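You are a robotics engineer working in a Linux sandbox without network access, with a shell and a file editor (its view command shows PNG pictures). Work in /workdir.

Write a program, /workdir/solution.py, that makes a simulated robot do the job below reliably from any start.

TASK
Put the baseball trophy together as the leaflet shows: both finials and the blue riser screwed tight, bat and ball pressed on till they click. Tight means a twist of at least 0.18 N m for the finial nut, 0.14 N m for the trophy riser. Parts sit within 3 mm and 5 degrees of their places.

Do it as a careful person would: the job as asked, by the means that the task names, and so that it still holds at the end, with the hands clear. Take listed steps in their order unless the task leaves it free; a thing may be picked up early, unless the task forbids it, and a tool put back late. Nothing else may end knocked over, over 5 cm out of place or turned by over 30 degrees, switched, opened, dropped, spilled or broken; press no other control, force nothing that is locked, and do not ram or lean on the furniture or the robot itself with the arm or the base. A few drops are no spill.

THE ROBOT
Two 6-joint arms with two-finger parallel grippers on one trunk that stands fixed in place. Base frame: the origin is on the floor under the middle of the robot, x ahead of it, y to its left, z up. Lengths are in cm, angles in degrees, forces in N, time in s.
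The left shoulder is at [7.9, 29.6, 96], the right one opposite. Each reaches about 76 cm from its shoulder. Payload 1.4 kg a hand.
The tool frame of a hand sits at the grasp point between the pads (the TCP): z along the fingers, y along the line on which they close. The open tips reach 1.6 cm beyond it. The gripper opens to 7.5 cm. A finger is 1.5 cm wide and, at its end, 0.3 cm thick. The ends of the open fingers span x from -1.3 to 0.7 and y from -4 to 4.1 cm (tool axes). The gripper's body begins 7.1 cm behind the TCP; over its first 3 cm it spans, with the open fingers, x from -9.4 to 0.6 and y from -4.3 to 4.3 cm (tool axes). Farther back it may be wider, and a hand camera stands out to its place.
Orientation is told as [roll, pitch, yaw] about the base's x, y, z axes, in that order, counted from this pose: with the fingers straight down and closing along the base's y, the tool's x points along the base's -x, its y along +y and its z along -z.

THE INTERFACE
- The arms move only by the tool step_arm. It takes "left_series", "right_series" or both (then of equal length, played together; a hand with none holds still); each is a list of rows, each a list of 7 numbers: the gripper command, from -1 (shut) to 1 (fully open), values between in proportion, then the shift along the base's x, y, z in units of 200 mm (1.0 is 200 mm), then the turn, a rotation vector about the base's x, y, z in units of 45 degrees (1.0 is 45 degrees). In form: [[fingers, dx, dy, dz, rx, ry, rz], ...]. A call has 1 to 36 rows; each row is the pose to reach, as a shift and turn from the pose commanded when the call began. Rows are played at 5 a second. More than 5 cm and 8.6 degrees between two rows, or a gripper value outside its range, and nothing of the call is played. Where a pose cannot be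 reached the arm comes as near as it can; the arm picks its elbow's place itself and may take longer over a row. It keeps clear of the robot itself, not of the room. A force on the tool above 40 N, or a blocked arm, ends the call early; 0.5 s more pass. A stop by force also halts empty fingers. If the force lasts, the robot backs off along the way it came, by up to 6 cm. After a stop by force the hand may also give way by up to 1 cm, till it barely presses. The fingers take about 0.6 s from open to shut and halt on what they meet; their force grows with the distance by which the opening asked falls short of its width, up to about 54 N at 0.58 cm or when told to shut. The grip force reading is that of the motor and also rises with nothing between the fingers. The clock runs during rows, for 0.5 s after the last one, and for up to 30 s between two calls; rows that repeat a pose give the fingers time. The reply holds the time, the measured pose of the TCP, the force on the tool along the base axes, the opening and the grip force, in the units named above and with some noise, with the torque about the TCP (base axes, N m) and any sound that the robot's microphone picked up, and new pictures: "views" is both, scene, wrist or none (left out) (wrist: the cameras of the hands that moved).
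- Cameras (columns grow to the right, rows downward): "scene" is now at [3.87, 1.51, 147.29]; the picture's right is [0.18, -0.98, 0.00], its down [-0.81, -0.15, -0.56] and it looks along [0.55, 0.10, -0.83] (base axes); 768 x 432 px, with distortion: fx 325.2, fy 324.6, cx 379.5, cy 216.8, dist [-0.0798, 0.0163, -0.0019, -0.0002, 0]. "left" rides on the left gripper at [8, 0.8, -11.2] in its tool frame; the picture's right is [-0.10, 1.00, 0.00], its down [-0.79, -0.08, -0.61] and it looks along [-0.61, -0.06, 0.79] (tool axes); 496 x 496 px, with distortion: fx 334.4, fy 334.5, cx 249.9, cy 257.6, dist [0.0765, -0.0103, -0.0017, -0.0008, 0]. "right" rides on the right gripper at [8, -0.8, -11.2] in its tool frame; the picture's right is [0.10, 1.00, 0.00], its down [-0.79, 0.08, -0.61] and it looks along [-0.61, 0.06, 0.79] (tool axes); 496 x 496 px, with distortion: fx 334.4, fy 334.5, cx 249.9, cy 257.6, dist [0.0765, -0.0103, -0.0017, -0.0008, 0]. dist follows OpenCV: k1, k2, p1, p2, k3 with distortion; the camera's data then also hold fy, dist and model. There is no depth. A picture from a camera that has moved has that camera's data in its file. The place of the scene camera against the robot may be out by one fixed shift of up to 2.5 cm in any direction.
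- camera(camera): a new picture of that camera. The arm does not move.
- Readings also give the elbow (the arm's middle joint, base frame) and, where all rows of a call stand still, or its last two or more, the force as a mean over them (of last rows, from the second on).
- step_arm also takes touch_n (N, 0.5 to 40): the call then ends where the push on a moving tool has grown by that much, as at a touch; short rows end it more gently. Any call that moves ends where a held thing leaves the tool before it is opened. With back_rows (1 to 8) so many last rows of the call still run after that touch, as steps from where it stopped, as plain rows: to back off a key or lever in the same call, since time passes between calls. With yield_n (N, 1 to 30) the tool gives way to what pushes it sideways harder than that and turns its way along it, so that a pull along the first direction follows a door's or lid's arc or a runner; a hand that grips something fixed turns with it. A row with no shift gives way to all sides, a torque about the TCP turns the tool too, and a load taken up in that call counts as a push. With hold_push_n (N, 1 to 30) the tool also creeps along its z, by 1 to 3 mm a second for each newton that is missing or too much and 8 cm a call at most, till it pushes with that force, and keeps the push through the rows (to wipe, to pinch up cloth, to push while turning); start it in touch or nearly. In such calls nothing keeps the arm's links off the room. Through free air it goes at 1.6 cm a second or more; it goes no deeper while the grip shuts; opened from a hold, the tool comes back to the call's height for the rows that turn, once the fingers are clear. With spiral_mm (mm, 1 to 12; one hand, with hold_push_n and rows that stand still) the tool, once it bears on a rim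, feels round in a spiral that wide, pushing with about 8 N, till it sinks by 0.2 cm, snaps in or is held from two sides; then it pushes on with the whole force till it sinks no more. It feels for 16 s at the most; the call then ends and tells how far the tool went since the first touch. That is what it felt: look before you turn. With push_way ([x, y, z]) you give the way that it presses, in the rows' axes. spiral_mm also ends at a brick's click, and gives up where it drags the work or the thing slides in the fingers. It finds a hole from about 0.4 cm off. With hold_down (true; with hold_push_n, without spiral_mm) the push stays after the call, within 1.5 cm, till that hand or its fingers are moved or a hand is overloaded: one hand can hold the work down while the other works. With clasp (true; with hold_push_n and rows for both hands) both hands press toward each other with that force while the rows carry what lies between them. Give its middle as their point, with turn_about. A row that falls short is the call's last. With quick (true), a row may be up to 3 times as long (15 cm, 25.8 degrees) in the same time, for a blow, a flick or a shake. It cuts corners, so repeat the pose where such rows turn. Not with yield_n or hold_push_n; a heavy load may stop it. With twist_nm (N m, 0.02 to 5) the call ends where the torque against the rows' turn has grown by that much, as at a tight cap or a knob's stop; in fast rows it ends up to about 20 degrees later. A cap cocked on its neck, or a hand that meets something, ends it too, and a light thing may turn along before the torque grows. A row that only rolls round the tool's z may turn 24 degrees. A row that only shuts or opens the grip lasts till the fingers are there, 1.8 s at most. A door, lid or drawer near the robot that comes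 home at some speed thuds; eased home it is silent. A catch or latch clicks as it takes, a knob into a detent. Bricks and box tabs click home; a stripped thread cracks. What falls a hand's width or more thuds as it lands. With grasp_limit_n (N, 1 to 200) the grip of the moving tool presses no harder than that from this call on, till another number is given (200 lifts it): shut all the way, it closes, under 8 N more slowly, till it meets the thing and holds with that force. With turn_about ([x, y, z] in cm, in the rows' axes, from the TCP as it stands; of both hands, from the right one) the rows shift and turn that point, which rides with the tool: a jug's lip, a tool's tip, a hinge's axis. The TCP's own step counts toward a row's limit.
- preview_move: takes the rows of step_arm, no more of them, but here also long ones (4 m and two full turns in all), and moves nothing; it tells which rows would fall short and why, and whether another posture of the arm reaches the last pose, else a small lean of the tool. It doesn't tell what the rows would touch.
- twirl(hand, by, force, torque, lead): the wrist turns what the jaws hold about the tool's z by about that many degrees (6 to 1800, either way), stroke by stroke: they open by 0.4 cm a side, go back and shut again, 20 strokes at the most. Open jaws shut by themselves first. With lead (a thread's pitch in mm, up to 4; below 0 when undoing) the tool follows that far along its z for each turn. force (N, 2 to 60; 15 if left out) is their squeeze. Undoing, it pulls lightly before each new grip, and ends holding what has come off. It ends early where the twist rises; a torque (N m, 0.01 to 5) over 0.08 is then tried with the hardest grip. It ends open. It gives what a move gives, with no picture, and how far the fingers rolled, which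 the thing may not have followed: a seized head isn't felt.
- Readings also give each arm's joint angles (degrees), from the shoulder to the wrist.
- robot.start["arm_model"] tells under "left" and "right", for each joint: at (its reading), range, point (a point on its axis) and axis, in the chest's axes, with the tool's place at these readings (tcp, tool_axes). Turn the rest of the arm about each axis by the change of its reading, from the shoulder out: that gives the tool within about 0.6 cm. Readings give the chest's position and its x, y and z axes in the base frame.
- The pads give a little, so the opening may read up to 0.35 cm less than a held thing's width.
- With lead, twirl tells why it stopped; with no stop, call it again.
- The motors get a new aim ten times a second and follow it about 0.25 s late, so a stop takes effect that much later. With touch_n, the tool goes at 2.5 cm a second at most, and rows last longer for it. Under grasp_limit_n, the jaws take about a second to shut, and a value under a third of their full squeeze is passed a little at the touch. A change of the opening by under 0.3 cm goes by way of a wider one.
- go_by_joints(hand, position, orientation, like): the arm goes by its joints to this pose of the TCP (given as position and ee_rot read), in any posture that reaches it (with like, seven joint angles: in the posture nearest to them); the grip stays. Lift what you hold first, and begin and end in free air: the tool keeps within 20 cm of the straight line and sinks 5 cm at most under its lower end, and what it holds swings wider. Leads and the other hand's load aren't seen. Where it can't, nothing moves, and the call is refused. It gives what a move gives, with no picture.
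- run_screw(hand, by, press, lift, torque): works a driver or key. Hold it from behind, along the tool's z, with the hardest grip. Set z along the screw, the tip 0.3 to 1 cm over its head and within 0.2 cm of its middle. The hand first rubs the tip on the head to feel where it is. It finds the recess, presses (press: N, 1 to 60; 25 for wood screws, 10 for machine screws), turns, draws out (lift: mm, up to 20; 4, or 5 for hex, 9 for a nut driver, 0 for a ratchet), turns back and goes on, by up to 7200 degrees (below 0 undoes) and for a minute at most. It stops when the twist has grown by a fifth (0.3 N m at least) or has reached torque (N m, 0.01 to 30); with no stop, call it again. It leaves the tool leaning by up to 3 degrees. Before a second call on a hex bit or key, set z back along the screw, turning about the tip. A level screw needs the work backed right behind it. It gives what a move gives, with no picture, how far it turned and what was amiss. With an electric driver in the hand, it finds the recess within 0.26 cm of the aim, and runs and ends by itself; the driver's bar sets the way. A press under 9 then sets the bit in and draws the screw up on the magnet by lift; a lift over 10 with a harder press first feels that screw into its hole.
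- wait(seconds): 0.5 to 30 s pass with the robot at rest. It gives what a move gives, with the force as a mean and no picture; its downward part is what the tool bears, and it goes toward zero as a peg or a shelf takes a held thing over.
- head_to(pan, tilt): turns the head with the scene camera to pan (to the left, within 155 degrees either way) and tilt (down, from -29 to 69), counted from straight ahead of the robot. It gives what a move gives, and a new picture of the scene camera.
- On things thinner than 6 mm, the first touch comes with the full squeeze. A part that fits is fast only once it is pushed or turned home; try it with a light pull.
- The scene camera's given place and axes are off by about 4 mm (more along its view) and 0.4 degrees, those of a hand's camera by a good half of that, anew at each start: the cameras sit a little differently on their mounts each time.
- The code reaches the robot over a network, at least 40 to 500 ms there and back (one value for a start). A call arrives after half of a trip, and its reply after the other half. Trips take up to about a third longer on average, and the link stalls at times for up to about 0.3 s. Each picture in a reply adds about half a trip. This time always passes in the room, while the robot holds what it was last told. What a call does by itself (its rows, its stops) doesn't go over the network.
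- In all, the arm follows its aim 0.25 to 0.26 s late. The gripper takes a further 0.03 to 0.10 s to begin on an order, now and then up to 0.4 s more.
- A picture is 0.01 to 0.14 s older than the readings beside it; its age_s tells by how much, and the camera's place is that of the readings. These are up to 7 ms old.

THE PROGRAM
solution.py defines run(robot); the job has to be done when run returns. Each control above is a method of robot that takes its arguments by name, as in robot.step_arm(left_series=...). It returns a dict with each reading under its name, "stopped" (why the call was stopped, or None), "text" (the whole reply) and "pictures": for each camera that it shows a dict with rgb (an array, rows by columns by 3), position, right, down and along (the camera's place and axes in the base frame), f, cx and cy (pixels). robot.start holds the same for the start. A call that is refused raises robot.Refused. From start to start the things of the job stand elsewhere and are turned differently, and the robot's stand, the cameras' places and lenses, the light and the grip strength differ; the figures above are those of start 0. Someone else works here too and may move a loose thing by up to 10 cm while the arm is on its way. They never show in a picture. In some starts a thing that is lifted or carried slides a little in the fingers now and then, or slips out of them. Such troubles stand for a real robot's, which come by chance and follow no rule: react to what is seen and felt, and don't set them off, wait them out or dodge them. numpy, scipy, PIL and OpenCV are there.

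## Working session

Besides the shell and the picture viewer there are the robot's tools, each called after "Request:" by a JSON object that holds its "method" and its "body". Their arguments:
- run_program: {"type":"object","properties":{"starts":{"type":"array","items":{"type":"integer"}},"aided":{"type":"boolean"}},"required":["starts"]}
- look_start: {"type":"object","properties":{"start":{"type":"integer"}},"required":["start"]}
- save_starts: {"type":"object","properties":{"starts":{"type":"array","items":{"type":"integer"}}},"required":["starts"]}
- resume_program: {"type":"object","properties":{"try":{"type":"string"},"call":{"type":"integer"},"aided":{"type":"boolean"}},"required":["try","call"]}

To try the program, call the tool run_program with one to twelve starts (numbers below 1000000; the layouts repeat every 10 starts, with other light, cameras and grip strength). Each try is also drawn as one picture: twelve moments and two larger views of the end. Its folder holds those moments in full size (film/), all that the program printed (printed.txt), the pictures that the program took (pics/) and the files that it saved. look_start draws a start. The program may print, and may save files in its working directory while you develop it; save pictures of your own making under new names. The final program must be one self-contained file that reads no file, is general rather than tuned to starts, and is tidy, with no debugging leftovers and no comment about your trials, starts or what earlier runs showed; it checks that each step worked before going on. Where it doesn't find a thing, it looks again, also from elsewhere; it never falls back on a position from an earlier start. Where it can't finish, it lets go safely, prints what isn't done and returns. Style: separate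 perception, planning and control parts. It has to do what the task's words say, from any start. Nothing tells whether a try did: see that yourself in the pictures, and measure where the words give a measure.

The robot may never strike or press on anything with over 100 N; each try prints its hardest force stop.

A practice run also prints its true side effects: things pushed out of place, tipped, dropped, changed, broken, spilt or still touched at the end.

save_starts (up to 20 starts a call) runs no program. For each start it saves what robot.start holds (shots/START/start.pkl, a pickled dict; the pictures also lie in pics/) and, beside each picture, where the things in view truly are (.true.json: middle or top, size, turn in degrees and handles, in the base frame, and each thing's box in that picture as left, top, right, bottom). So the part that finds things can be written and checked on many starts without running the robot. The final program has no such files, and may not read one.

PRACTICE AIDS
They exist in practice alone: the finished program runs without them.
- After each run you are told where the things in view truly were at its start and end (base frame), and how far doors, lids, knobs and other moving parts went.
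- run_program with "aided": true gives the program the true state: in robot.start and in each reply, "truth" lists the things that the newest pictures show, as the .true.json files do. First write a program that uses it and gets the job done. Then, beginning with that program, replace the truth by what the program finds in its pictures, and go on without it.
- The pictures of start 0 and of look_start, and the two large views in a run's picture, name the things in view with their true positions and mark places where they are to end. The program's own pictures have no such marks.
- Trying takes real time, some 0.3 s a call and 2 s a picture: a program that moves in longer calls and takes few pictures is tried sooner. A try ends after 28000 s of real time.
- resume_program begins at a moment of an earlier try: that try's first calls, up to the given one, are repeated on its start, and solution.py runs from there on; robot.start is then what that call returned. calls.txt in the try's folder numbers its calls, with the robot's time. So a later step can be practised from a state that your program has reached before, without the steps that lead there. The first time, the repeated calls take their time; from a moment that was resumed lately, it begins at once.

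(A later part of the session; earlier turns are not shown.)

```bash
            raise Trouble(f"the {step.kind} can't be brought to its seat as it is held")
        world.calibration.loosen_base(0.2, 0.7)
        self.arm.link.clicked = False
        with self.planner.trying(world.calibration.base() @ seat @ inverse(self.grip)):
            self.travel(world.calibration.base() @ shifted(seat, UP * (step.pin + 2.6)) @ inverse(self.grip))
            try:
                seen = self._enter(seat, step.pin)
                if step.kind in PRESSED:
                    self._press()
                elif not step.twist:
                    self._lower(seen, seat)
            except Trouble as trouble:
                if self.hold is not None:
                    height = (inverse(world.calibration.base()) @ self.arm.tool() @ self.grip)[2, 3] - seat[2, 3]
                    self.rise(max(step.pin + 2 - height, 1.5))
                    raise
                print(trouble)
        world.mounted.append((hold.part, seat))
        self.let_go(hold.grip.width + 1.6, hold.rise, push=2.0 if step.kind in PRESSED else 0.0)

    def press_again(self):
        """Takes hold of the part that stands on its peg and presses it home."""
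        holds = self.planner.holds(self.side, self.world.trophy()[-1])
        if not holds:
            raise Trouble("the part on the peg can't be taken hold of")
        self.take(holds[0])
        self._press()
        self.let_go(holds[0].grip.width + 1.6, holds[0].rise, push=2.0)

    # ---- screwing

    def _upright(self, foot, yaw):
        """The upright hand round a nut that stands on foot."""
        return pinch_pose(foot, foot[2] + 0.55, self.arm.kinematics.bearing(foot) + yaw, 0)

    def _circle(self, foot, start, angles, sink=0.0):
        poses = [flat_pose(foot - UP * sink * (k + 1) / len(angles), angle) @ pose(-foot) @ start for k, angle in enumerate(angles)]
        path = [self.arm.kinematics.joints(p) for p in poses]
        if any(q is None for q in path):
            raise Trouble("the nut is out of reach")
        return path

    def _turn_open_hand(self, foot, yaw, last=()):
        goal = self._upright(foot, yaw)
        now = wrapped(heading(self.arm.tool()[:, 1]) - 90 - self.arm.kinematics.bearing(foot))
        first = last[0] if last else 0
        angles = first + (now - yaw - first) * np.linspace(1, 0, 3 + int(abs(now - yaw) / 20))[1:] ** 1.3
        self.arm.follow(self._circle(foot, goal, [*angles, *last]), quick=True)

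    def _find_nut(self, step):
        """Where the fingers should go for the nut, as the arm reckons, and how high it stands over its seat."""
        seat = apply(self.arm.tool() @ inverse(self.sight()), step.seat)
        gap = self.world.gap_under(self.view, self.world.mounted[-1][0], step.seat)
        gap = self.world.mounted[-1][1][2, 3] - step.seat[2] if gap is None else float(np.clip(gap, 0, step.pin))
        self.world.note_gap(step.seat, gap)
        return seat + UP * 0.4 * gap, gap

    def _grip_nut(self, step, force):
        for still in (0, 2):
            self.arm.set_fingers(0, grasp_limit_n=force, still=still)
            if abs(self.arm.width() - GRIPS[step.kind].width) < 0.45:
                return
        raise Trouble(f"the fingers missed the {step.kind}")

    def _twist(self):
        return self.arm.reading("moment")[2]

    def _tighten(self, step, foot):
        """Turns the nut slowly in a hard grip. Tells whether it bore the twist that makes it tight, with some to spare."""
        arm, idle, twists = self.arm, [], [0.0, 0.0]
        self._turn_open_hand(foot, 20, last=(14, 14, 12, 10, 8, 6))
        for change in np.diff(self._circle(foot, arm.tool(), [0, -2, -4, -6]), axis=0):
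            arm.urge(change)
            idle.append(self._twist())
        self._grip_nut(step, 45)
        for change in np.diff(self._circle(foot, arm.tool(), np.arange(0, -45, -2)), axis=0):
            arm.urge(change)
            twists.append(self._twist() - np.mean(idle))
            if np.median(twists[-3:]) > step.twist + 0.1:
                break
        arm.relax()
        arm.set_fingers(self.NUT_OPENING[step.kind])
        return np.median(twists[-3:]) > step.twist + 0.1

    def _stroke(self, step, foot, push):
        """Turns the nut in a light grip, which slips before it can strain the thread. Tells whether it went hard."""
        self._turn_open_hand(foot, self.STROKE / 2)
        goal = self._upright(foot, self.STROKE / 2)
        if abs(difference(goal, self.arm.tool())[2]) > 0.4:
            self.arm.approach(goal, 0.8)
        self._grip_nut(step, self.STROKE_FORCE[step.kind])
        share = np.linspace(0, 1, 16)[1:]
        path = self._circle(foot, self.arm.tool(), -self.STROKE * share, PITCH * self.STROKE / 360)
        self.arm.follow(path, push=-UP * push * np.sin(np.pi * share)[:, None], touching=True, twist_nm=0.15, quick=True)
        hard = bool(self.arm.link.reply["stopped"])
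        self.arm.set_fingers(self.NUT_OPENING[step.kind], still=0)
        return hard

    def screw(self, step):
        """Runs a nut down stroke by stroke and tightens it, till it has borne its twist in two grips in a row."""
        arm = self.arm
        arm.opening = self.NUT_OPENING[step.kind]
        self.world.note_gap(step.seat, THREAD_LENGTH)
        self.travel(shifted(self._upright(apply(self.world.calibration.base(), step.seat), 70), UP * 4.8))
        foot, gap = self._find_nut(step)
        try:
            arm.approach(shifted(self._upright(foot, 70), UP * 1.5))
            foot, gap = self._find_nut(step)
            arm.approach(self._upright(foot, 70))
            for stroke in range(24):
                hard = self._stroke(step, foot, 3.0 if gap > THREAD_LENGTH - 0.15 else 0.0)
                if hard or stroke % 4 == 3:
                    foot, gap = self._find_nut(step)
                if (hard or stroke > 11 and stroke % 2) and gap < 0.3 and any(
                        self._tighten(step, foot) for _ in range(1 + hard)) and self._tighten(step, foot):
                    self.world.note_gap(step.seat, 0.0)
                    return
        finally:
            self.let_go(self.NUT_OPENING[step.kind], 4.8)
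        raise Trouble(f"the {step.kind} does not come tight")
EOF
python3 - <<'EOF'
def sub(p, *pairs):
    s=open(p).read()
    for a,b in pairs:
        assert s.count(a)==1,(p,a,s.count(a))
        s=s.replace(a,b)
    open(p,'w').write(s)
sub('/workdir/src/g_job.py',
('''        self.worker, self.station = None, None
''','''        self.worker, self.station, self.base_slides = None, None, 0
'''),
('''        self.hand(plan.hold.side).slide(plan)
        return True
''','''        hand = self.hand(plan.hold.side)
        hand.slide(plan)
        if body is self.world.base:
            self.base_slides += 1
            hand.calibrate((0,))
        return True
'''),
('''        if not self.planner.can_screw(self.worker):
''','''        if not self.planner.can_screw(self.worker, min(-1 + 0.8 * self.base_slides, 1.5)):
'''),
('''        hand = self.hand(self.worker)
        if step.twist:
            hand.screw(step)
        gap = hand.gap_under(world.mounted[-1][0])
        if gap is None:
            world.mounted.pop()
            raise Trouble(f"the {step.kind} is not on its seat")
        print(f"the {step.kind} is on, {gap:.2f} cm from home by the camera")
        self.done += 1
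''','''        self.fasten(step)
        self.done += 1

    def fasten(self, step):
        """Makes sure that the part is on its seat, and screws it tight or presses it home where that is still to do."""
        hand = self.hand(self.worker)
        gap = hand.gap_under(step)
        if gap is None:
            self.world.mounted.pop()
            raise Trouble(f"the {step.kind} is not on its seat")
        if step.twist:
            hand.screw(step)
            gap = hand.gap_under(step)
        for _ in range(3):
            if step.kind in PRESSED and not self.link.clicked:
                hand.press_again()
                gap = hand.gap_under(step)
        if gap is None or gap > 0.35:
            raise Trouble(f"the {step.kind} is not down on its seat")
        if step.kind in PRESSED and not self.link.clicked:
            print(f"the {step.kind} is down, but was not heard to click")
        print(f"the {step.kind} is on, {max(gap, 0):.2f} cm from home by the camera")
'''))
sub('/workdir/tools/trace.py',
("_LIMIT, _MOST_TROUBLES = 1500, 4","_LIMIT, _MOST_TROUBLES = 3000, 8"),
("lambda s, r, v, p: f\"   gap {r} {_S['sup']} true {_true(p.kind, p.middle())}\"","lambda s, r, v, p, seat: f\"   gap {r if r is None else round(r, 2)} {_S['sup']} true {(_true(p.kind, p.middle()) or {}).get('foot_top_z', [99])[0] - 74 - seat[2]:.1f} tilt {(_true(p.kind, p.middle()) or {}).get('tilt')}\""),
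("_wrap(Hand, 'calibrate', None, lambda s: f","_wrap(Hand, 'calibrate', None, lambda s, *a: f"),
("""_wrap(Hand, '_press_on', lambda s, r, *a: f'  pressed {r}')
_wrap(Hand, '_slip_on', lambda s, r, *a: f'  slipped on {r}')
""","""_wrap(Hand, '_press', lambda s, r, *a: f"  pressed {s.arm.link.clicked} F {s.arm.reading('force')}")
_wrap(Hand, '_enter', lambda s, r, *a: '  entered')
_wrap(Hand, '_line_up', lambda s, r, *a: '  lined up')
_wrap(Hand, 'press_again', None, lambda s: 'PRESS AGAIN')
"""),
("""_wrap(Hand, '_find_seat', lambda s, r, st: f"  seat {r} true {(_true(st.kind, r) or {}).get('centre')} tilt {(_true(st.kind, r) or {}).get('tilt')}")
""","""_wrap(Hand, '_find_nut', lambda s, r, st: f"  seat {r[0]}")
"""),
("""_wrap(Arm, 'feel_in', lambda s, r, *a: '   feel ' + ' '.join(l for l in s.link.reply['text'].splitlines() if 'spiral' in l or 'touch' in l or 'sank' in l)[:260])
""",""),
("def run(robot):","""if os.path.exists('/nonexistent'): pass
def run(robot):"""))
sub('/workdir/tools/trace.py',("if os.path.exists('/nonexistent'): pass\n","_HOOKS = []\n"),("    try: job.run()","    for h in _HOOKS: h(job)\n    try: job.run()"))
EOF
cat > tools/strip.py <<'EOF'

def _strip_hook(job):
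    h = int(abs(job.link.reply['left_position'][0]) * 100) % 3
    if h: return
    fasten = Job.fasten
    def strip(self, step):
        fasten(self, step)
        if step.kind != 'riser': return
        for st in (step, LEAFLET[5]):
            hand = self.hands[self.worker]; arm = hand.arm; arm.opening = hand.NUT_OPENING[st.kind]
            foot = apply(self.world.calibration.base(), st.seat)
            hand.travel(shifted(hand._upright(foot, 20), UP * 4.8)); foot = apply(arm.tool() @ inverse(hand.sight()), st.seat)
            arm.approach(hand._upright(foot, 20)); crack = False
            for k in range(4):
                hand._turn_open_hand(foot, 20, last=(14, 14, 12, 10, 8, 6)); M = []
                for change in np.diff(hand._circle(foot, arm.tool(), [0, -2, -4, -6]), axis=0): arm.urge(change); M.append(hand._twist())
                hand._grip_nut(st, 54)
                for change in np.diff(hand._circle(foot, arm.tool(), np.arange(0, -45, -2)), axis=0):
                    arm.urge(change); M.append(hand._twist()); crack = 'crack' in arm.link.reply['text']
                    if crack: break
                _t('STRIP', st.kind, crack, np.array(M)); arm.relax(); arm.set_fingers(hand.NUT_OPENING[st.kind])
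                if crack: break
            hand.rise(4.8)
    Job.fasten = strip
_HOOKS.append(_strip_hook)
EOF
python3 - <<'EOF'
import pickle,glob,shutil
for s in range(30,40):
    L=pickle.load(open(f'/workdir/runs/023_start{s}/log.pkl','rb'))
    f=sorted(f for f in glob.glob(f'/workdir/runs/023_start{s}/pics/*scene.png') if '/000_' not in f)[0]
    import os; os.makedirs('/workdir/tools/parked',exist_ok=True)
    shutil.copy(f,f'/workdir/tools/parked/{s%10}.png'); shutil.copy(f[:-4]+'.json',f'/workdir/tools/parked/{s%10}.json')
p='/workdir/tools/fake.py'; s=open(p).read()
s=s.replace("v=load(PIC[L]);","_p=json.load(open(PIC[L][:-4]+'.json')); _p['rgb']=cv2.imread(PIC[L])[...,::-1].copy(); v=View(_p);")
s=s.replace("def sight(W,view,part=None,grip=None,reach=40)","def sight(W,view,part=None,grip=None,calibrated=True)")
s=s.replace("World.gap_under=lambda *a:0.","World.gap_under=lambda W,v,p,seat:max(0,.6-R.turned/3600) if p.kind in('finial','riser') else 0.")
s=s.replace("if np.linalg.norm(loc[:3,3]-st.seat)<.5 and b.kind in('bat','ball'): text='heard: snap'","if np.linalg.norm(loc[:3,3]-st.seat)<.5 and b.kind in('bat','ball'): text='heard: snap'\n                    if np.linalg.norm(loc[:3,3]-st.seat)<1.5 and b.kind in('bat','ball'): s.n=getattr(s,'n',0)+1")
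s=s.replace("if np.linalg.norm(loc[:3,3]-st.seat)<1.2:","if np.linalg.norm(loc[:3,3]-st.seat)<2.5:")
open(p,'w').write(s)
EOF
python3 tools/build.py tools/trace.py tools/strip.py; (for l in 0 1 2 3 4; do timeout 110 python3 tools/fake.py $l; done > /tmp/a.txt 2>&1 & for l in 5 6 7 8 9; do timeout 110 python3 tools/fake.py $l; done > /tmp/b.txt 2>&1; wait); cat /tmp/a.txt /tmp/b.txt | grep -v " pick " | cut -c1-170
```

```text
2366 lines
=== layout 0
     64 put_down [48. 42.]
    101 put_down [56. 38.]
    136 slide left base by [-14.  12.] to [41. 26.] lean 24
    864 put_down [52. 16.]
the trophy is put together
  clock 1141 calls 480 pics 121 cpu 18 hits set()
Traceback (most recent call last):
  File "/workdir/tools/fake.py", line 9, in <module>
    _p=json.load(open(PIC[L][:-4]+'.json')); _p['rgb']=cv2.imread(PIC[L])[...,::-1].copy(); v=View(_p); cal=Calibration(74.); W0=World(cal); cal.place(v,'scene'); W0.take
                                                                                                                                                                   ~~~~~~~
  File "/workdir/src/c_survey.py", line 382, in take_in
    self._find_trophy(survey)
    ~~~~~~~~~~~~~~~~~^^^^^^^^
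  File "/workdir/src/c_survey.py", line 334, in _find_trophy
    raise Trouble("the trophy's base is not in sight")
Trouble: the trophy's base is not in sight
=== layout 2
     86 put_down [ 52. -46.]
    130 put_down [ 40. -46.]
    168 put_down [ 58. -38.]
    208 put_down [ 58. -28.]
    248 put_down [ 46. -46.]
    294 slide right base by [ -5. -48.] to [ 42. -34.] lean 39
    341 put_down [ 50. -22.]
    371 slide right base by [-0.  3.] to [ 41. -29.] lean 16
    415 put_down [42. -2.]
    564 put_down [42. -2.]
    663 put_down [44. -4.]
the trophy is put together
  clock 1424 calls 583 pics 155 cpu 29 hits {('finial', 0, 'by finial'), ('slab', 6, 'finial')}
=== layout 3
there is no room for the base within reach
there is no room for the base within reach
there is no room for the base within reach
there is no room for the base within reach
there is no room for the base within reach
there is no room for the base within reach
there is no room for the base within reach
not done: bat, column, column, slab, finial, finial, riser, ball
  clock 43 calls 8 pics 11 cpu 1 hits set()
base [44.9  1.7] -133.0 [('finial', array([ 44., -12.])), ('finial', array([ 51., -20.])), ('bat', array([ 48., -14.])), ('slab', array([66., 26.])), ('ball', array([ 58.
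=== layout 4
the right hand has no free way
the right hand has no free way
the right hand has no free way
the right hand has no free way
the right hand has no free way
the right hand has no free way
the right hand has no free way
the right hand has no free way
not done: bat, column, column, slab, finial, finial, riser, ball
  clock 31 calls 8 pics 4 cpu 1 hits {('tall', 0)}
base [53.7 -1.7] -135.0 [('finial', array([32., -1.])), ('finial', array([37.,  6.])), ('bat', array([42., 14.])), ('slab', array([75.,  2.])), ('ball', array([ 41., -25.
=== layout 5
     72 put_down [ 44. -40.]
    115 put_down [ 54. -22.]
    150 slide right base by [  0. -15.] to [ 37. -25.] lean 16
    388 put_down [40.  0.]
the trophy is put together
  clock 1158 calls 479 pics 121 cpu 21 hits set()
=== layout 6
     67 put_down [64. 38.]
    102 slide left base by [-11.  12.] to [38. 29.] lean 16
    590 put_down [40.  2.]
   1088 put_down [40.  0.]
the trophy is put together
  clock 1146 calls 479 pics 121 cpu 19 hits set()
=== layout 7
     85 put_down [ 58. -40.]
    127 put_down [ 54. -46.]
    171 slide right base by [-14. -40.] to [ 44. -39.] lean 45
    268 put_down [ 50. -16.]
    365 put_down [ 50. -16.]
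    468 put_down [ 52. -18.]
the trophy is put together
  clock 1238 calls 512 pics 131 cpu 20 hits {('slab', 6, 'finial'), ('slab', 5, 'finial')}
=== layout 8
     62 put_down [48. 46.]
     95 slide left base by [-11.   8.] to [41. 23.] lean 16
    306 put_down [50. 44.]
    413 put_down [50. 10.]
    676 put_down [44.  6.]
   1155 put_down [44.  4.]
the trophy is put together
  clock 1212 calls 507 pics 131 cpu 19 hits set()
=== layout 9
     66 put_down [48. 38.]
    106 put_down [42. -2.]
    147 put_down [56. 42.]
the base can't be brought within reach
the base can't be brought within reach
the base can't be brought within reach
the base can't be brought within reach
the base can't be brought within reach
the base can't be brought within reach
the base can't be brought within reach
not done: bat, column, column, slab, finial, finial, riser, ball
  clock 167 calls 54 pics 26 cpu 9 hits set()
base [62.2  9.1] -101.0 [('finial', array([ 44., -21.])), ('finial', array([52., -6.])), ('finial', array([52., -6.])), ('bat', array([48., 38.])), ('slab', array([54., 2
```

```bash
cd /workdir && ls && wc -l src/*.py tools/*.py && cat tools/fake.py
```

```text
old
pics
runs
shots
solution.py
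src
start0
tools
view
   384 src/a_geometry.py
   282 src/b_perception.py
   509 src/c_survey.py
   363 src/d_planning.py
   152 src/e_control.py
   356 src/f_hand.py
   189 src/g_job.py
    26 tools/bias.py
     4 tools/build.py
    28 tools/calib.py
     7 tools/calls.py
    14 tools/crop.py
    46 tools/dev.py
    83 tools/exlib.py
   103 tools/fake.py
    33 tools/kin.py
    20 tools/lead.py
    16 tools/mont.py
    29 tools/ov.py
   119 tools/phys.py
    14 tools/plot.py
    45 tools/prof.py
    35 tools/refit.py
    25 tools/strip.py
    20 tools/sv.py
    22 tools/t1.py
    11 tools/t10.py
    10 tools/t11.py
     8 tools/t12.py
    24 tools/t2.py
    13 tools/t3.py
    15 tools/t4.py
    15 tools/t5.py
    17 tools/t6.py
    13 tools/t7.py
    14 tools/t8.py
    31 tools/t9.py
    19 tools/ti.py
   105 tools/trace.py
     9 tools/z2.py
    10 tools/zoom.py
  3238 total
"""dry run of the job's logic on a kinematic robot with true perception"""
exec(open('/workdir/tools/dev.py').read())
import os
L=int(sys.argv[1]); VERB=len(sys.argv)>2
PIC={s%10:sorted(glob.glob(f'/workdir/runs/021_start{s}/pics/*scene.png'))[-1] for s in (20,21,22,23,25,26,27,28)}
PIC[9]='/workdir/shots/9/pics/000_scene.png'; PIC[4]='/workdir/shots/24/pics/000_scene.png'
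for f in glob.glob('/workdir/tools/parked/*.png'): PIC[int(os.path.basename(f)[0])]=f
T=true_bodies(L); BASE=[b for b in T if b.kind=='base'][0]
_p=json.load(open(PIC[L][:-4]+'.json')); _p['rgb']=cv2.imread(PIC[L])[...,::-1].copy(); v=View(_p); cal=Calibration(74.); W0=World(cal); cal.place(v,'scene'); W0.take_in(v,[st.kind for st in LEAFLET])
v.pose=shifted(v.pose,BASE.position-W0.trophy()[0].position); GROUND=Ground(Survey(v,74.),[BASE]+[b for b in T if b is not BASE]); EYE=v.pose[:3,3]
MOUNTED=[]
class Fake:
    class Refused(Exception): pass
    def __init__(s):
        st=pickle.load(open(f'/workdir/shots/{L}/start.pkl','rb')); s.clock=0; s.q={}; s.cmd={}; s.w={}; s.held={}; s.turned=0; s.calls=0; s.pics=0; s.worst=(9,'')
        for side in SIDES:
            t=pose(st[side+'_position'],Rotation.from_euler('xyz',st[side+'_ee_rot'],degrees=True).as_matrix()@FINGERS_DOWN)
            s.q[side]=KINEMATICS[side].joints(t); s.cmd[side]=t; s.w[side]=7.5; s.held[side]=None
        s.start=s.reply()
    def tool(s,side): return KINEMATICS[side].forward(s.q[side])
    def reply(s,stopped=None,text=''):
        r=dict(clock=s.clock,stopped=stopped,text=text,pictures={k:None for k in ('left','right','scene')})
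        for side in SIDES:
            t=s.tool(side); r[side+'_position']=list(t[:3,3]); r[side+'_ee_rot']=list(Rotation.from_matrix(t[:3,:3]@FINGERS_DOWN).as_euler('xyz',degrees=True))
            r[side+'_grip_width']=s.w[side]; r[side+'_moment']=[0,0,max(0,s.turned-2400)*.016 if s.held[side] else 0]; r[side+'_joint angles']=list(np.insert(s.q[side],2,0))
        return r
    def head_to(s,pan,tilt): s.clock+=2; s.pics+=1; return s.reply()
    def step_arm(s,left_series=None,right_series=None,**o):
        side='left' if left_series else 'right'; rows=np.array(left_series or right_series); K=KINEMATICS[side]; c0=s.cmd[side]; s.calls+=1
        assert 1<=len(rows)<=36; prev=np.zeros(7); text=''; stopped=None; s.clock+=1.0+.2*len(rows); s.pics+=o.get('views','none')!='none'
        if 'spiral_mm' in o:
            b,g=s.held[side]; base_z=(inverse(BASE.pose)@b.pose)[2,3]; st=LEAFLET[len(MOUNTED)]
            d=min(8.3,base_z-st.seat[2]-(.65 if st.twist else 0)); s.cmd[side]=shifted(s.tool(side),-UP*d); s.q[side]=K.joints(s.cmd[side]); b.pose=s.tool(side)@g; s.clock+=10
            return s.reply()
        for r in rows:
            k=3 if o.get('quick') else 1
            if np.linalg.norm(r[1:4]-prev[1:4])*20>5*k or np.linalg.norm(turn_of(turn(r[4:]*45)@turn(prev[4:]*45).T))>8.6*k: raise s.Refused('row too long')
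            prev=r; c=nudged(c0,np.r_[r[1:4]*20,r[4:]*45]); q=K.joints(c)
            if q is None or K.margin(c)<0: text='out of reach'; print('   !! out of reach',side,c[:3,3],q); break
            s.cmd[side]=c; p=Arm.play(q); old=s.tool(side); s.q[side]=np.clip(s.q[side],q-p,q+p); t=s.tool(side); want=(r[0]+1)*3.75
            if s.held[side] and want>s.w[side]+.2:
                b,g=s.held[side]; s.held[side]=None
                if b is not BASE and b not in MOUNTED:
                    st=LEAFLET[len(MOUNTED)]; loc=inverse(BASE.pose)@b.pose
                    if np.linalg.norm(loc[:3,3]-st.seat)<2.5: b.pose=BASE.pose@flat_pose(st.seat,heading(loc[:,0])); MOUNTED.append(b); s.turned=0
                    else:
                        if abs(b.position[2]-74)>.7: print('   !! dropped',b.kind,b.position)
                        b.pose=flat_pose([*b.position[:2],74],heading(b.pose[:,0]))
            if not s.held[side]:
                s.w[side]=want
                if want<.1:
                    pad=apply(t,PAD); b=min(T,key=lambda b:b.clearance(pad[None])[0]+.01*np.linalg.norm(b.middle()-pad))
                    if b.clearance(pad[None])[0]<.3:
                        s.held[side]=(b,inverse(t)@b.pose); s.w[side]=GRIPS[b.kind].width
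                        if b.kind=='slab' and np.linalg.norm((pad-b.position)[:2])>4: s.w[side]=5.1
            else:
                b,g=s.held[side]
                if b in MOUNTED:
                    s.turned-=difference(t,old)[5]
                    if s.turned>2400 and 'twist_nm' in o: stopped='twist'; break
                elif b is BASE or s.w[side]==5.1: b.pose=shifted(b.pose,difference(t,old)[:3]*[1,1,0])
                else:
                    b.pose=t@g; st=LEAFLET[len(MOUNTED)]; loc=inverse(BASE.pose)@b.pose
                    if np.linalg.norm(loc[:3,3]-st.seat)<.5 and b.kind in('bat','ball'): text='heard: snap'
                    if np.linalg.norm(loc[:3,3]-st.seat)<1.5 and b.kind in('bat','ball'): s.n=getattr(s,'n',0)+1
            pts=apply(t,hand_points(s.w[side])); hb=s.held[side][0] if s.held[side] else None
            for b in T:
                if b is not hb:
                    d=b.clearance(pts).min()
                    if d<.05 and not(b.kind=='riser' and b in MOUNTED and hb is None) and np.linalg.norm((apply(t,PAD)-b.position)[:2])>1: s.hits.add((b.kind,len(MOUNTED),hb.kind if hb else None))
                    if hb is not None and hb not in MOUNTED and b is not BASE and b not in MOUNTED and min(b.clearance(hb.corners()).min(),hb.clearance(b.corners()).min())<.05: s.hits.add((b.kind,len(MOUNTED),'by '+hb.kind))
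            if pts[:,2].min()<73.8: s.hits.add(('table',len(MOUNTED),hb.kind if hb else None))
            if on_grid(GROUND.tall,pts).min()==0: s.hits.add(('tall',len(MOUNTED)))
            if on_grid(GROUND.low,pts[pts[:,2]<79]).min(initial=1)==0: s.hits.add(('low',len(MOUNTED)))
        return s.reply(stopped,text)
R=Fake(); R.hits=set()
class FV:
    def __init__(s,p,tool=None,opening=None): s.t=tool; s.mount=tool
View=FV; Calibration.place=lambda *a:None
def take_in(W,view,wanted):
    W.base=W.base or Body('base',pose()); W.calibration.state[30]=74; W.calibration.loosen_base(0,0,BASE.pose); W.ground=GROUND; W.eye=EYE
    W.loose=[Body(b.kind,b.pose.copy()) for b in T if b is not BASE and b not in MOUNTED]
def sight(W,view,part=None,grip=None,calibrated=True): W.calibration.loosen_base(0,0,BASE.pose); W.trophy(); return inverse(BASE.pose)@view.t
World.take_in=take_in; World.sight=sight; World.locate=lambda *a,**k:None; World.gap_under=lambda W,v,p,seat:max(0,.6-R.turned/3600) if p.kind in('finial','riser') else 0.
World.measure_grip=lambda W,view,part,grip:[h[1] for h in R.held.values() if h][0]
def wrap(cls,name,fmt):
    f=getattr(cls,name)
    def g(s,*a,**k):
        t=time.process_time(); r=f(s,*a,**k); dt=time.process_time()-t; m=fmt(s,a,r)
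        if m and (cls is not Planner or VERB or dt>2): print(f'  {R.clock:5.0f} {name} {m}'+(f' [{dt:.1f}s]' if cls is Planner else ''))
        return r
    setattr(cls,name,g)
wrap(Hand,'pick',lambda s,a,r:f'{s.side} {a[0].part.kind} {a[0].part.position[:2].round()} lean {a[0].lean} ease {a[0].ease:.1f}')
wrap(Hand,'put_down',lambda s,a,r:f'{s.world.loose[-1].position[:2].round()}')
wrap(Hand,'slide',lambda s,a,r:f'{s.side} {a[0].hold.part.kind} by {a[0].shift[:2].round()} to {a[0].hold.part.position[:2].round()} lean {a[0].hold.lean}')
for n in ('station','slide','relay','direct_hold'): wrap(Planner,n,lambda s,a,r:str(r)[:50] if isinstance(r,tuple) and isinstance(r[0],str) else 'ok' if r else 'none')
_print=print
def print(*a):
    if 'is on,' not in str(a[0]): _print(*a)
Job.MOST_ACTIONS=int(os.environ.get('N',24)); t=time.process_time(); print('=== layout',L); J=Job(R); J.run()
print(f'  clock {R.clock:.0f} calls {R.calls} pics {R.pics} cpu {time.process_time()-t:.0f} hits {R.hits}')

if J.done<8: print('base',BASE.position[:2],heading(BASE.pose[:,0]),[(b.kind,b.position[:2].round()) for b in T if b not in MOUNTED])
```

```bash
cd /workdir && cat src/g_job.py
```

```text
# ======================================================================================
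# The job
# ======================================================================================

class Job:
    """Takes stock of the table before each action, and does the next thing that the leaflet needs."""

    TABLE_GUESS = 75.0
    MOST_ACTIONS, MOST_TROUBLES_IN_A_ROW, MOST_SECONDS = 70, 7, 3000

    def __init__(self, robot):
        self.link = Link(robot)
        self.calibration = Calibration(self.TABLE_GUESS)
        self.world = World(self.calibration)
        self.planner = Planner(self.world)
        self.hands = {side: Hand(Arm(self.link, side, self.calibration), self.world, self.planner) for side in SIDES}
        self.worker, self.station, self.base_slides = None, None, 0
        self.done = 0

    def wanted(self):
        return [step.kind for step in LEAFLET[len(self.world.mounted):]]

    def hand(self, side):
        """A hand that is ready for work, with the other out of its way."""
        for other in self.hands.values():
            if other.side != side:
                other.park()
        if not self.hands[side].calibrated:
            self.hands[side].calibrate()
        return self.hands[side]

    def look_from_head(self, pan=0, tilt=55):
        view = View(self.link.call("head_to", pan=pan, tilt=tilt)["pictures"]["scene"])
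        self.calibration.place(view, "scene")
        self.world.take_in(view, self.wanted())

    def take_stock(self):
        for hand in self.hands.values():
            hand.park()
        for pan in (0, 25, -25):
            try:
                return self.look_from_head(pan)
            except Trouble as trouble:
                print(trouble)
        raise Trouble("the table could not be made out")

    def loose(self, kind):
        """The loose parts of a kind; if the head sees none, it and the hands look again from elsewhere."""
        def found():
            return [part for part in self.world.loose if part.kind == kind]

        for pan, tilt in ((20, 62), (-20, 62), (0, 55)):
            if not found():
                self.look_from_head(pan, tilt)
        base = self.world.trophy()[0].position
        for side, shift in itertools.product((self.worker, *(set(SIDES) - {self.worker})), ([8, 0], [4, 14], [4, -14])):
            if not found():
                self.hand(side).look_round(base + [*shift, 0], self.wanted())
        if not found():
            self.world.phantoms.clear()
            raise Trouble(f"no {kind} can be found")
        return found()

    def relay(self, part, keep_off=None):
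        plan = self.planner.relay(part, self.worker, keep_off)
        if plan is not None:
            hand = self.hand(plan[0].side)
            hand.pick(plan[0])
            hand.put_down(plan[1])
        return plan is not None

    def slide(self, body, shifts):
        """Drags a block, or first clears a part out of its way."""
        plan = self.planner.slide(body, shifts, self.worker)
        if plan is None:
            return False
        if plan.blockers:
            return any(self.relay(part, plan.swept) for part in plan.blockers)
        hand = self.hand(plan.hold.side)
        hand.slide(plan)
        if body is self.world.base:
            self.base_slides += 1
            hand.calibrate((0,))
        return True

    def bring_base(self):
        if self.station is None:
            self.worker, self.station = self.planner.station()
        if not self.planner.can_screw(self.worker, min(-1 + 0.8 * self.base_slides, 1.5)):
            base = self.world.trophy()[0]
            if not self.slide(base, [(self.station - base.position) * [1, 1, 0]]):
                self.station = None
                raise Trouble("the base can't be brought within reach")
            return True
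        return False

    def bring_nearer(self, parts):
        """Moves one of the parts to where the working hand can take it, or else clears a neighbour away."""
        kinematics = KINEMATICS[self.worker]
        parts = sorted(parts, key=lambda part: kinematics.distance(part.position))
        if any(self.relay(part) for part in parts):
            return
        part = parts[0]
        if part.kind == "slab":
            inward = [KINEMATICS[side].bearing(part.position) + 180 for side in SIDES]
            shifts = [length * direction(yaw + off) for length in (14, 9) for off in (0, 25, -25) for yaw in inward]
            if self.slide(part, shifts):
                return
        neighbours = [other for other in self.world.loose if other is not part and part.clearance(other.corners()).min() < 7]
        if not any(self.relay(other, part.corners()) for other in neighbours):
            raise Trouble(f"the {part.kind} can't be taken hold of")

    def act(self):
        """Does one thing toward the next step of the leaflet."""
        step, world = LEAFLET[self.done], self.world
        if len(world.mounted) == self.done:
            self.take_stock()
            if not any(hand.calibrated for hand in self.hands.values()):
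                self.hand(min(SIDES, key=lambda side: KINEMATICS[side].distance(world.trophy()[0].position)))
                return
            if self.done == 0 and (self.bring_base() or any(map(self.relay, self.planner.hemmed_in()))):
                return
            parts = self.loose(step.kind)
            hold = self.planner.direct_hold(self.worker, parts, step)
            if hold is None:
                return self.bring_nearer(parts)
            hand = self.hand(self.worker)
            hand.pick(hold)
            hand.mount(step)
        self.fasten(step)
        self.done += 1

    def fasten(self, step):
        """Makes sure that the part is on its seat, and screws it tight or presses it home where that is still to do."""
        hand = self.hand(self.worker)
        gap = hand.gap_under(step)
        if gap is None:
            self.world.mounted.pop()
            raise Trouble(f"the {step.kind} is not on its seat")
        if step.twist:
            hand.screw(step)
            gap = hand.gap_under(step)
        for _ in range(3):
            if step.kind in PRESSED and not self.link.clicked:
                hand.press_again()
                gap = hand.gap_under(step)
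        if gap is None or gap > 0.35:
            raise Trouble(f"the {step.kind} is not down on its seat")
        if step.kind in PRESSED and not self.link.clicked:
            print(f"the {step.kind} is down, but was not heard to click")
        print(f"the {step.kind} is on, {max(gap, 0):.2f} cm from home by the camera")

    def make_safe(self):
        """Sets down whatever a hand holds and lifts the hands clear."""
        for hand in self.hands.values():
            try:
                hand.check_hold()
                if hand.hold is not None:
                    hand.put_down(self.planner.spots(hand.hold.part, self.worker))
                elif hand.arm.opening < 1:
                    hand.let_go(hand.arm.width() + 1.8, 4.5)
            except Trouble as trouble:
                print(trouble)

    def run(self):
        troubles = 0
        for _ in range(self.MOST_ACTIONS):
            if self.done == len(LEAFLET) or troubles == self.MOST_TROUBLES_IN_A_ROW or self.link.reply["clock"] > self.MOST_SECONDS:
                break
            try:
                self.act()
                troubles = 0
            except Trouble as trouble:
                print(trouble)
                troubles += 1
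                self.make_safe()
        for hand in self.hands.values():
            try:
                hand.park()
            except Trouble as trouble:
                print(trouble)
        left = [step.kind for step in LEAFLET[self.done:]]
        print(f"not done: {', '.join(left)}" if left else "the trophy is put together")


def run(robot):
    Job(robot).run()
```

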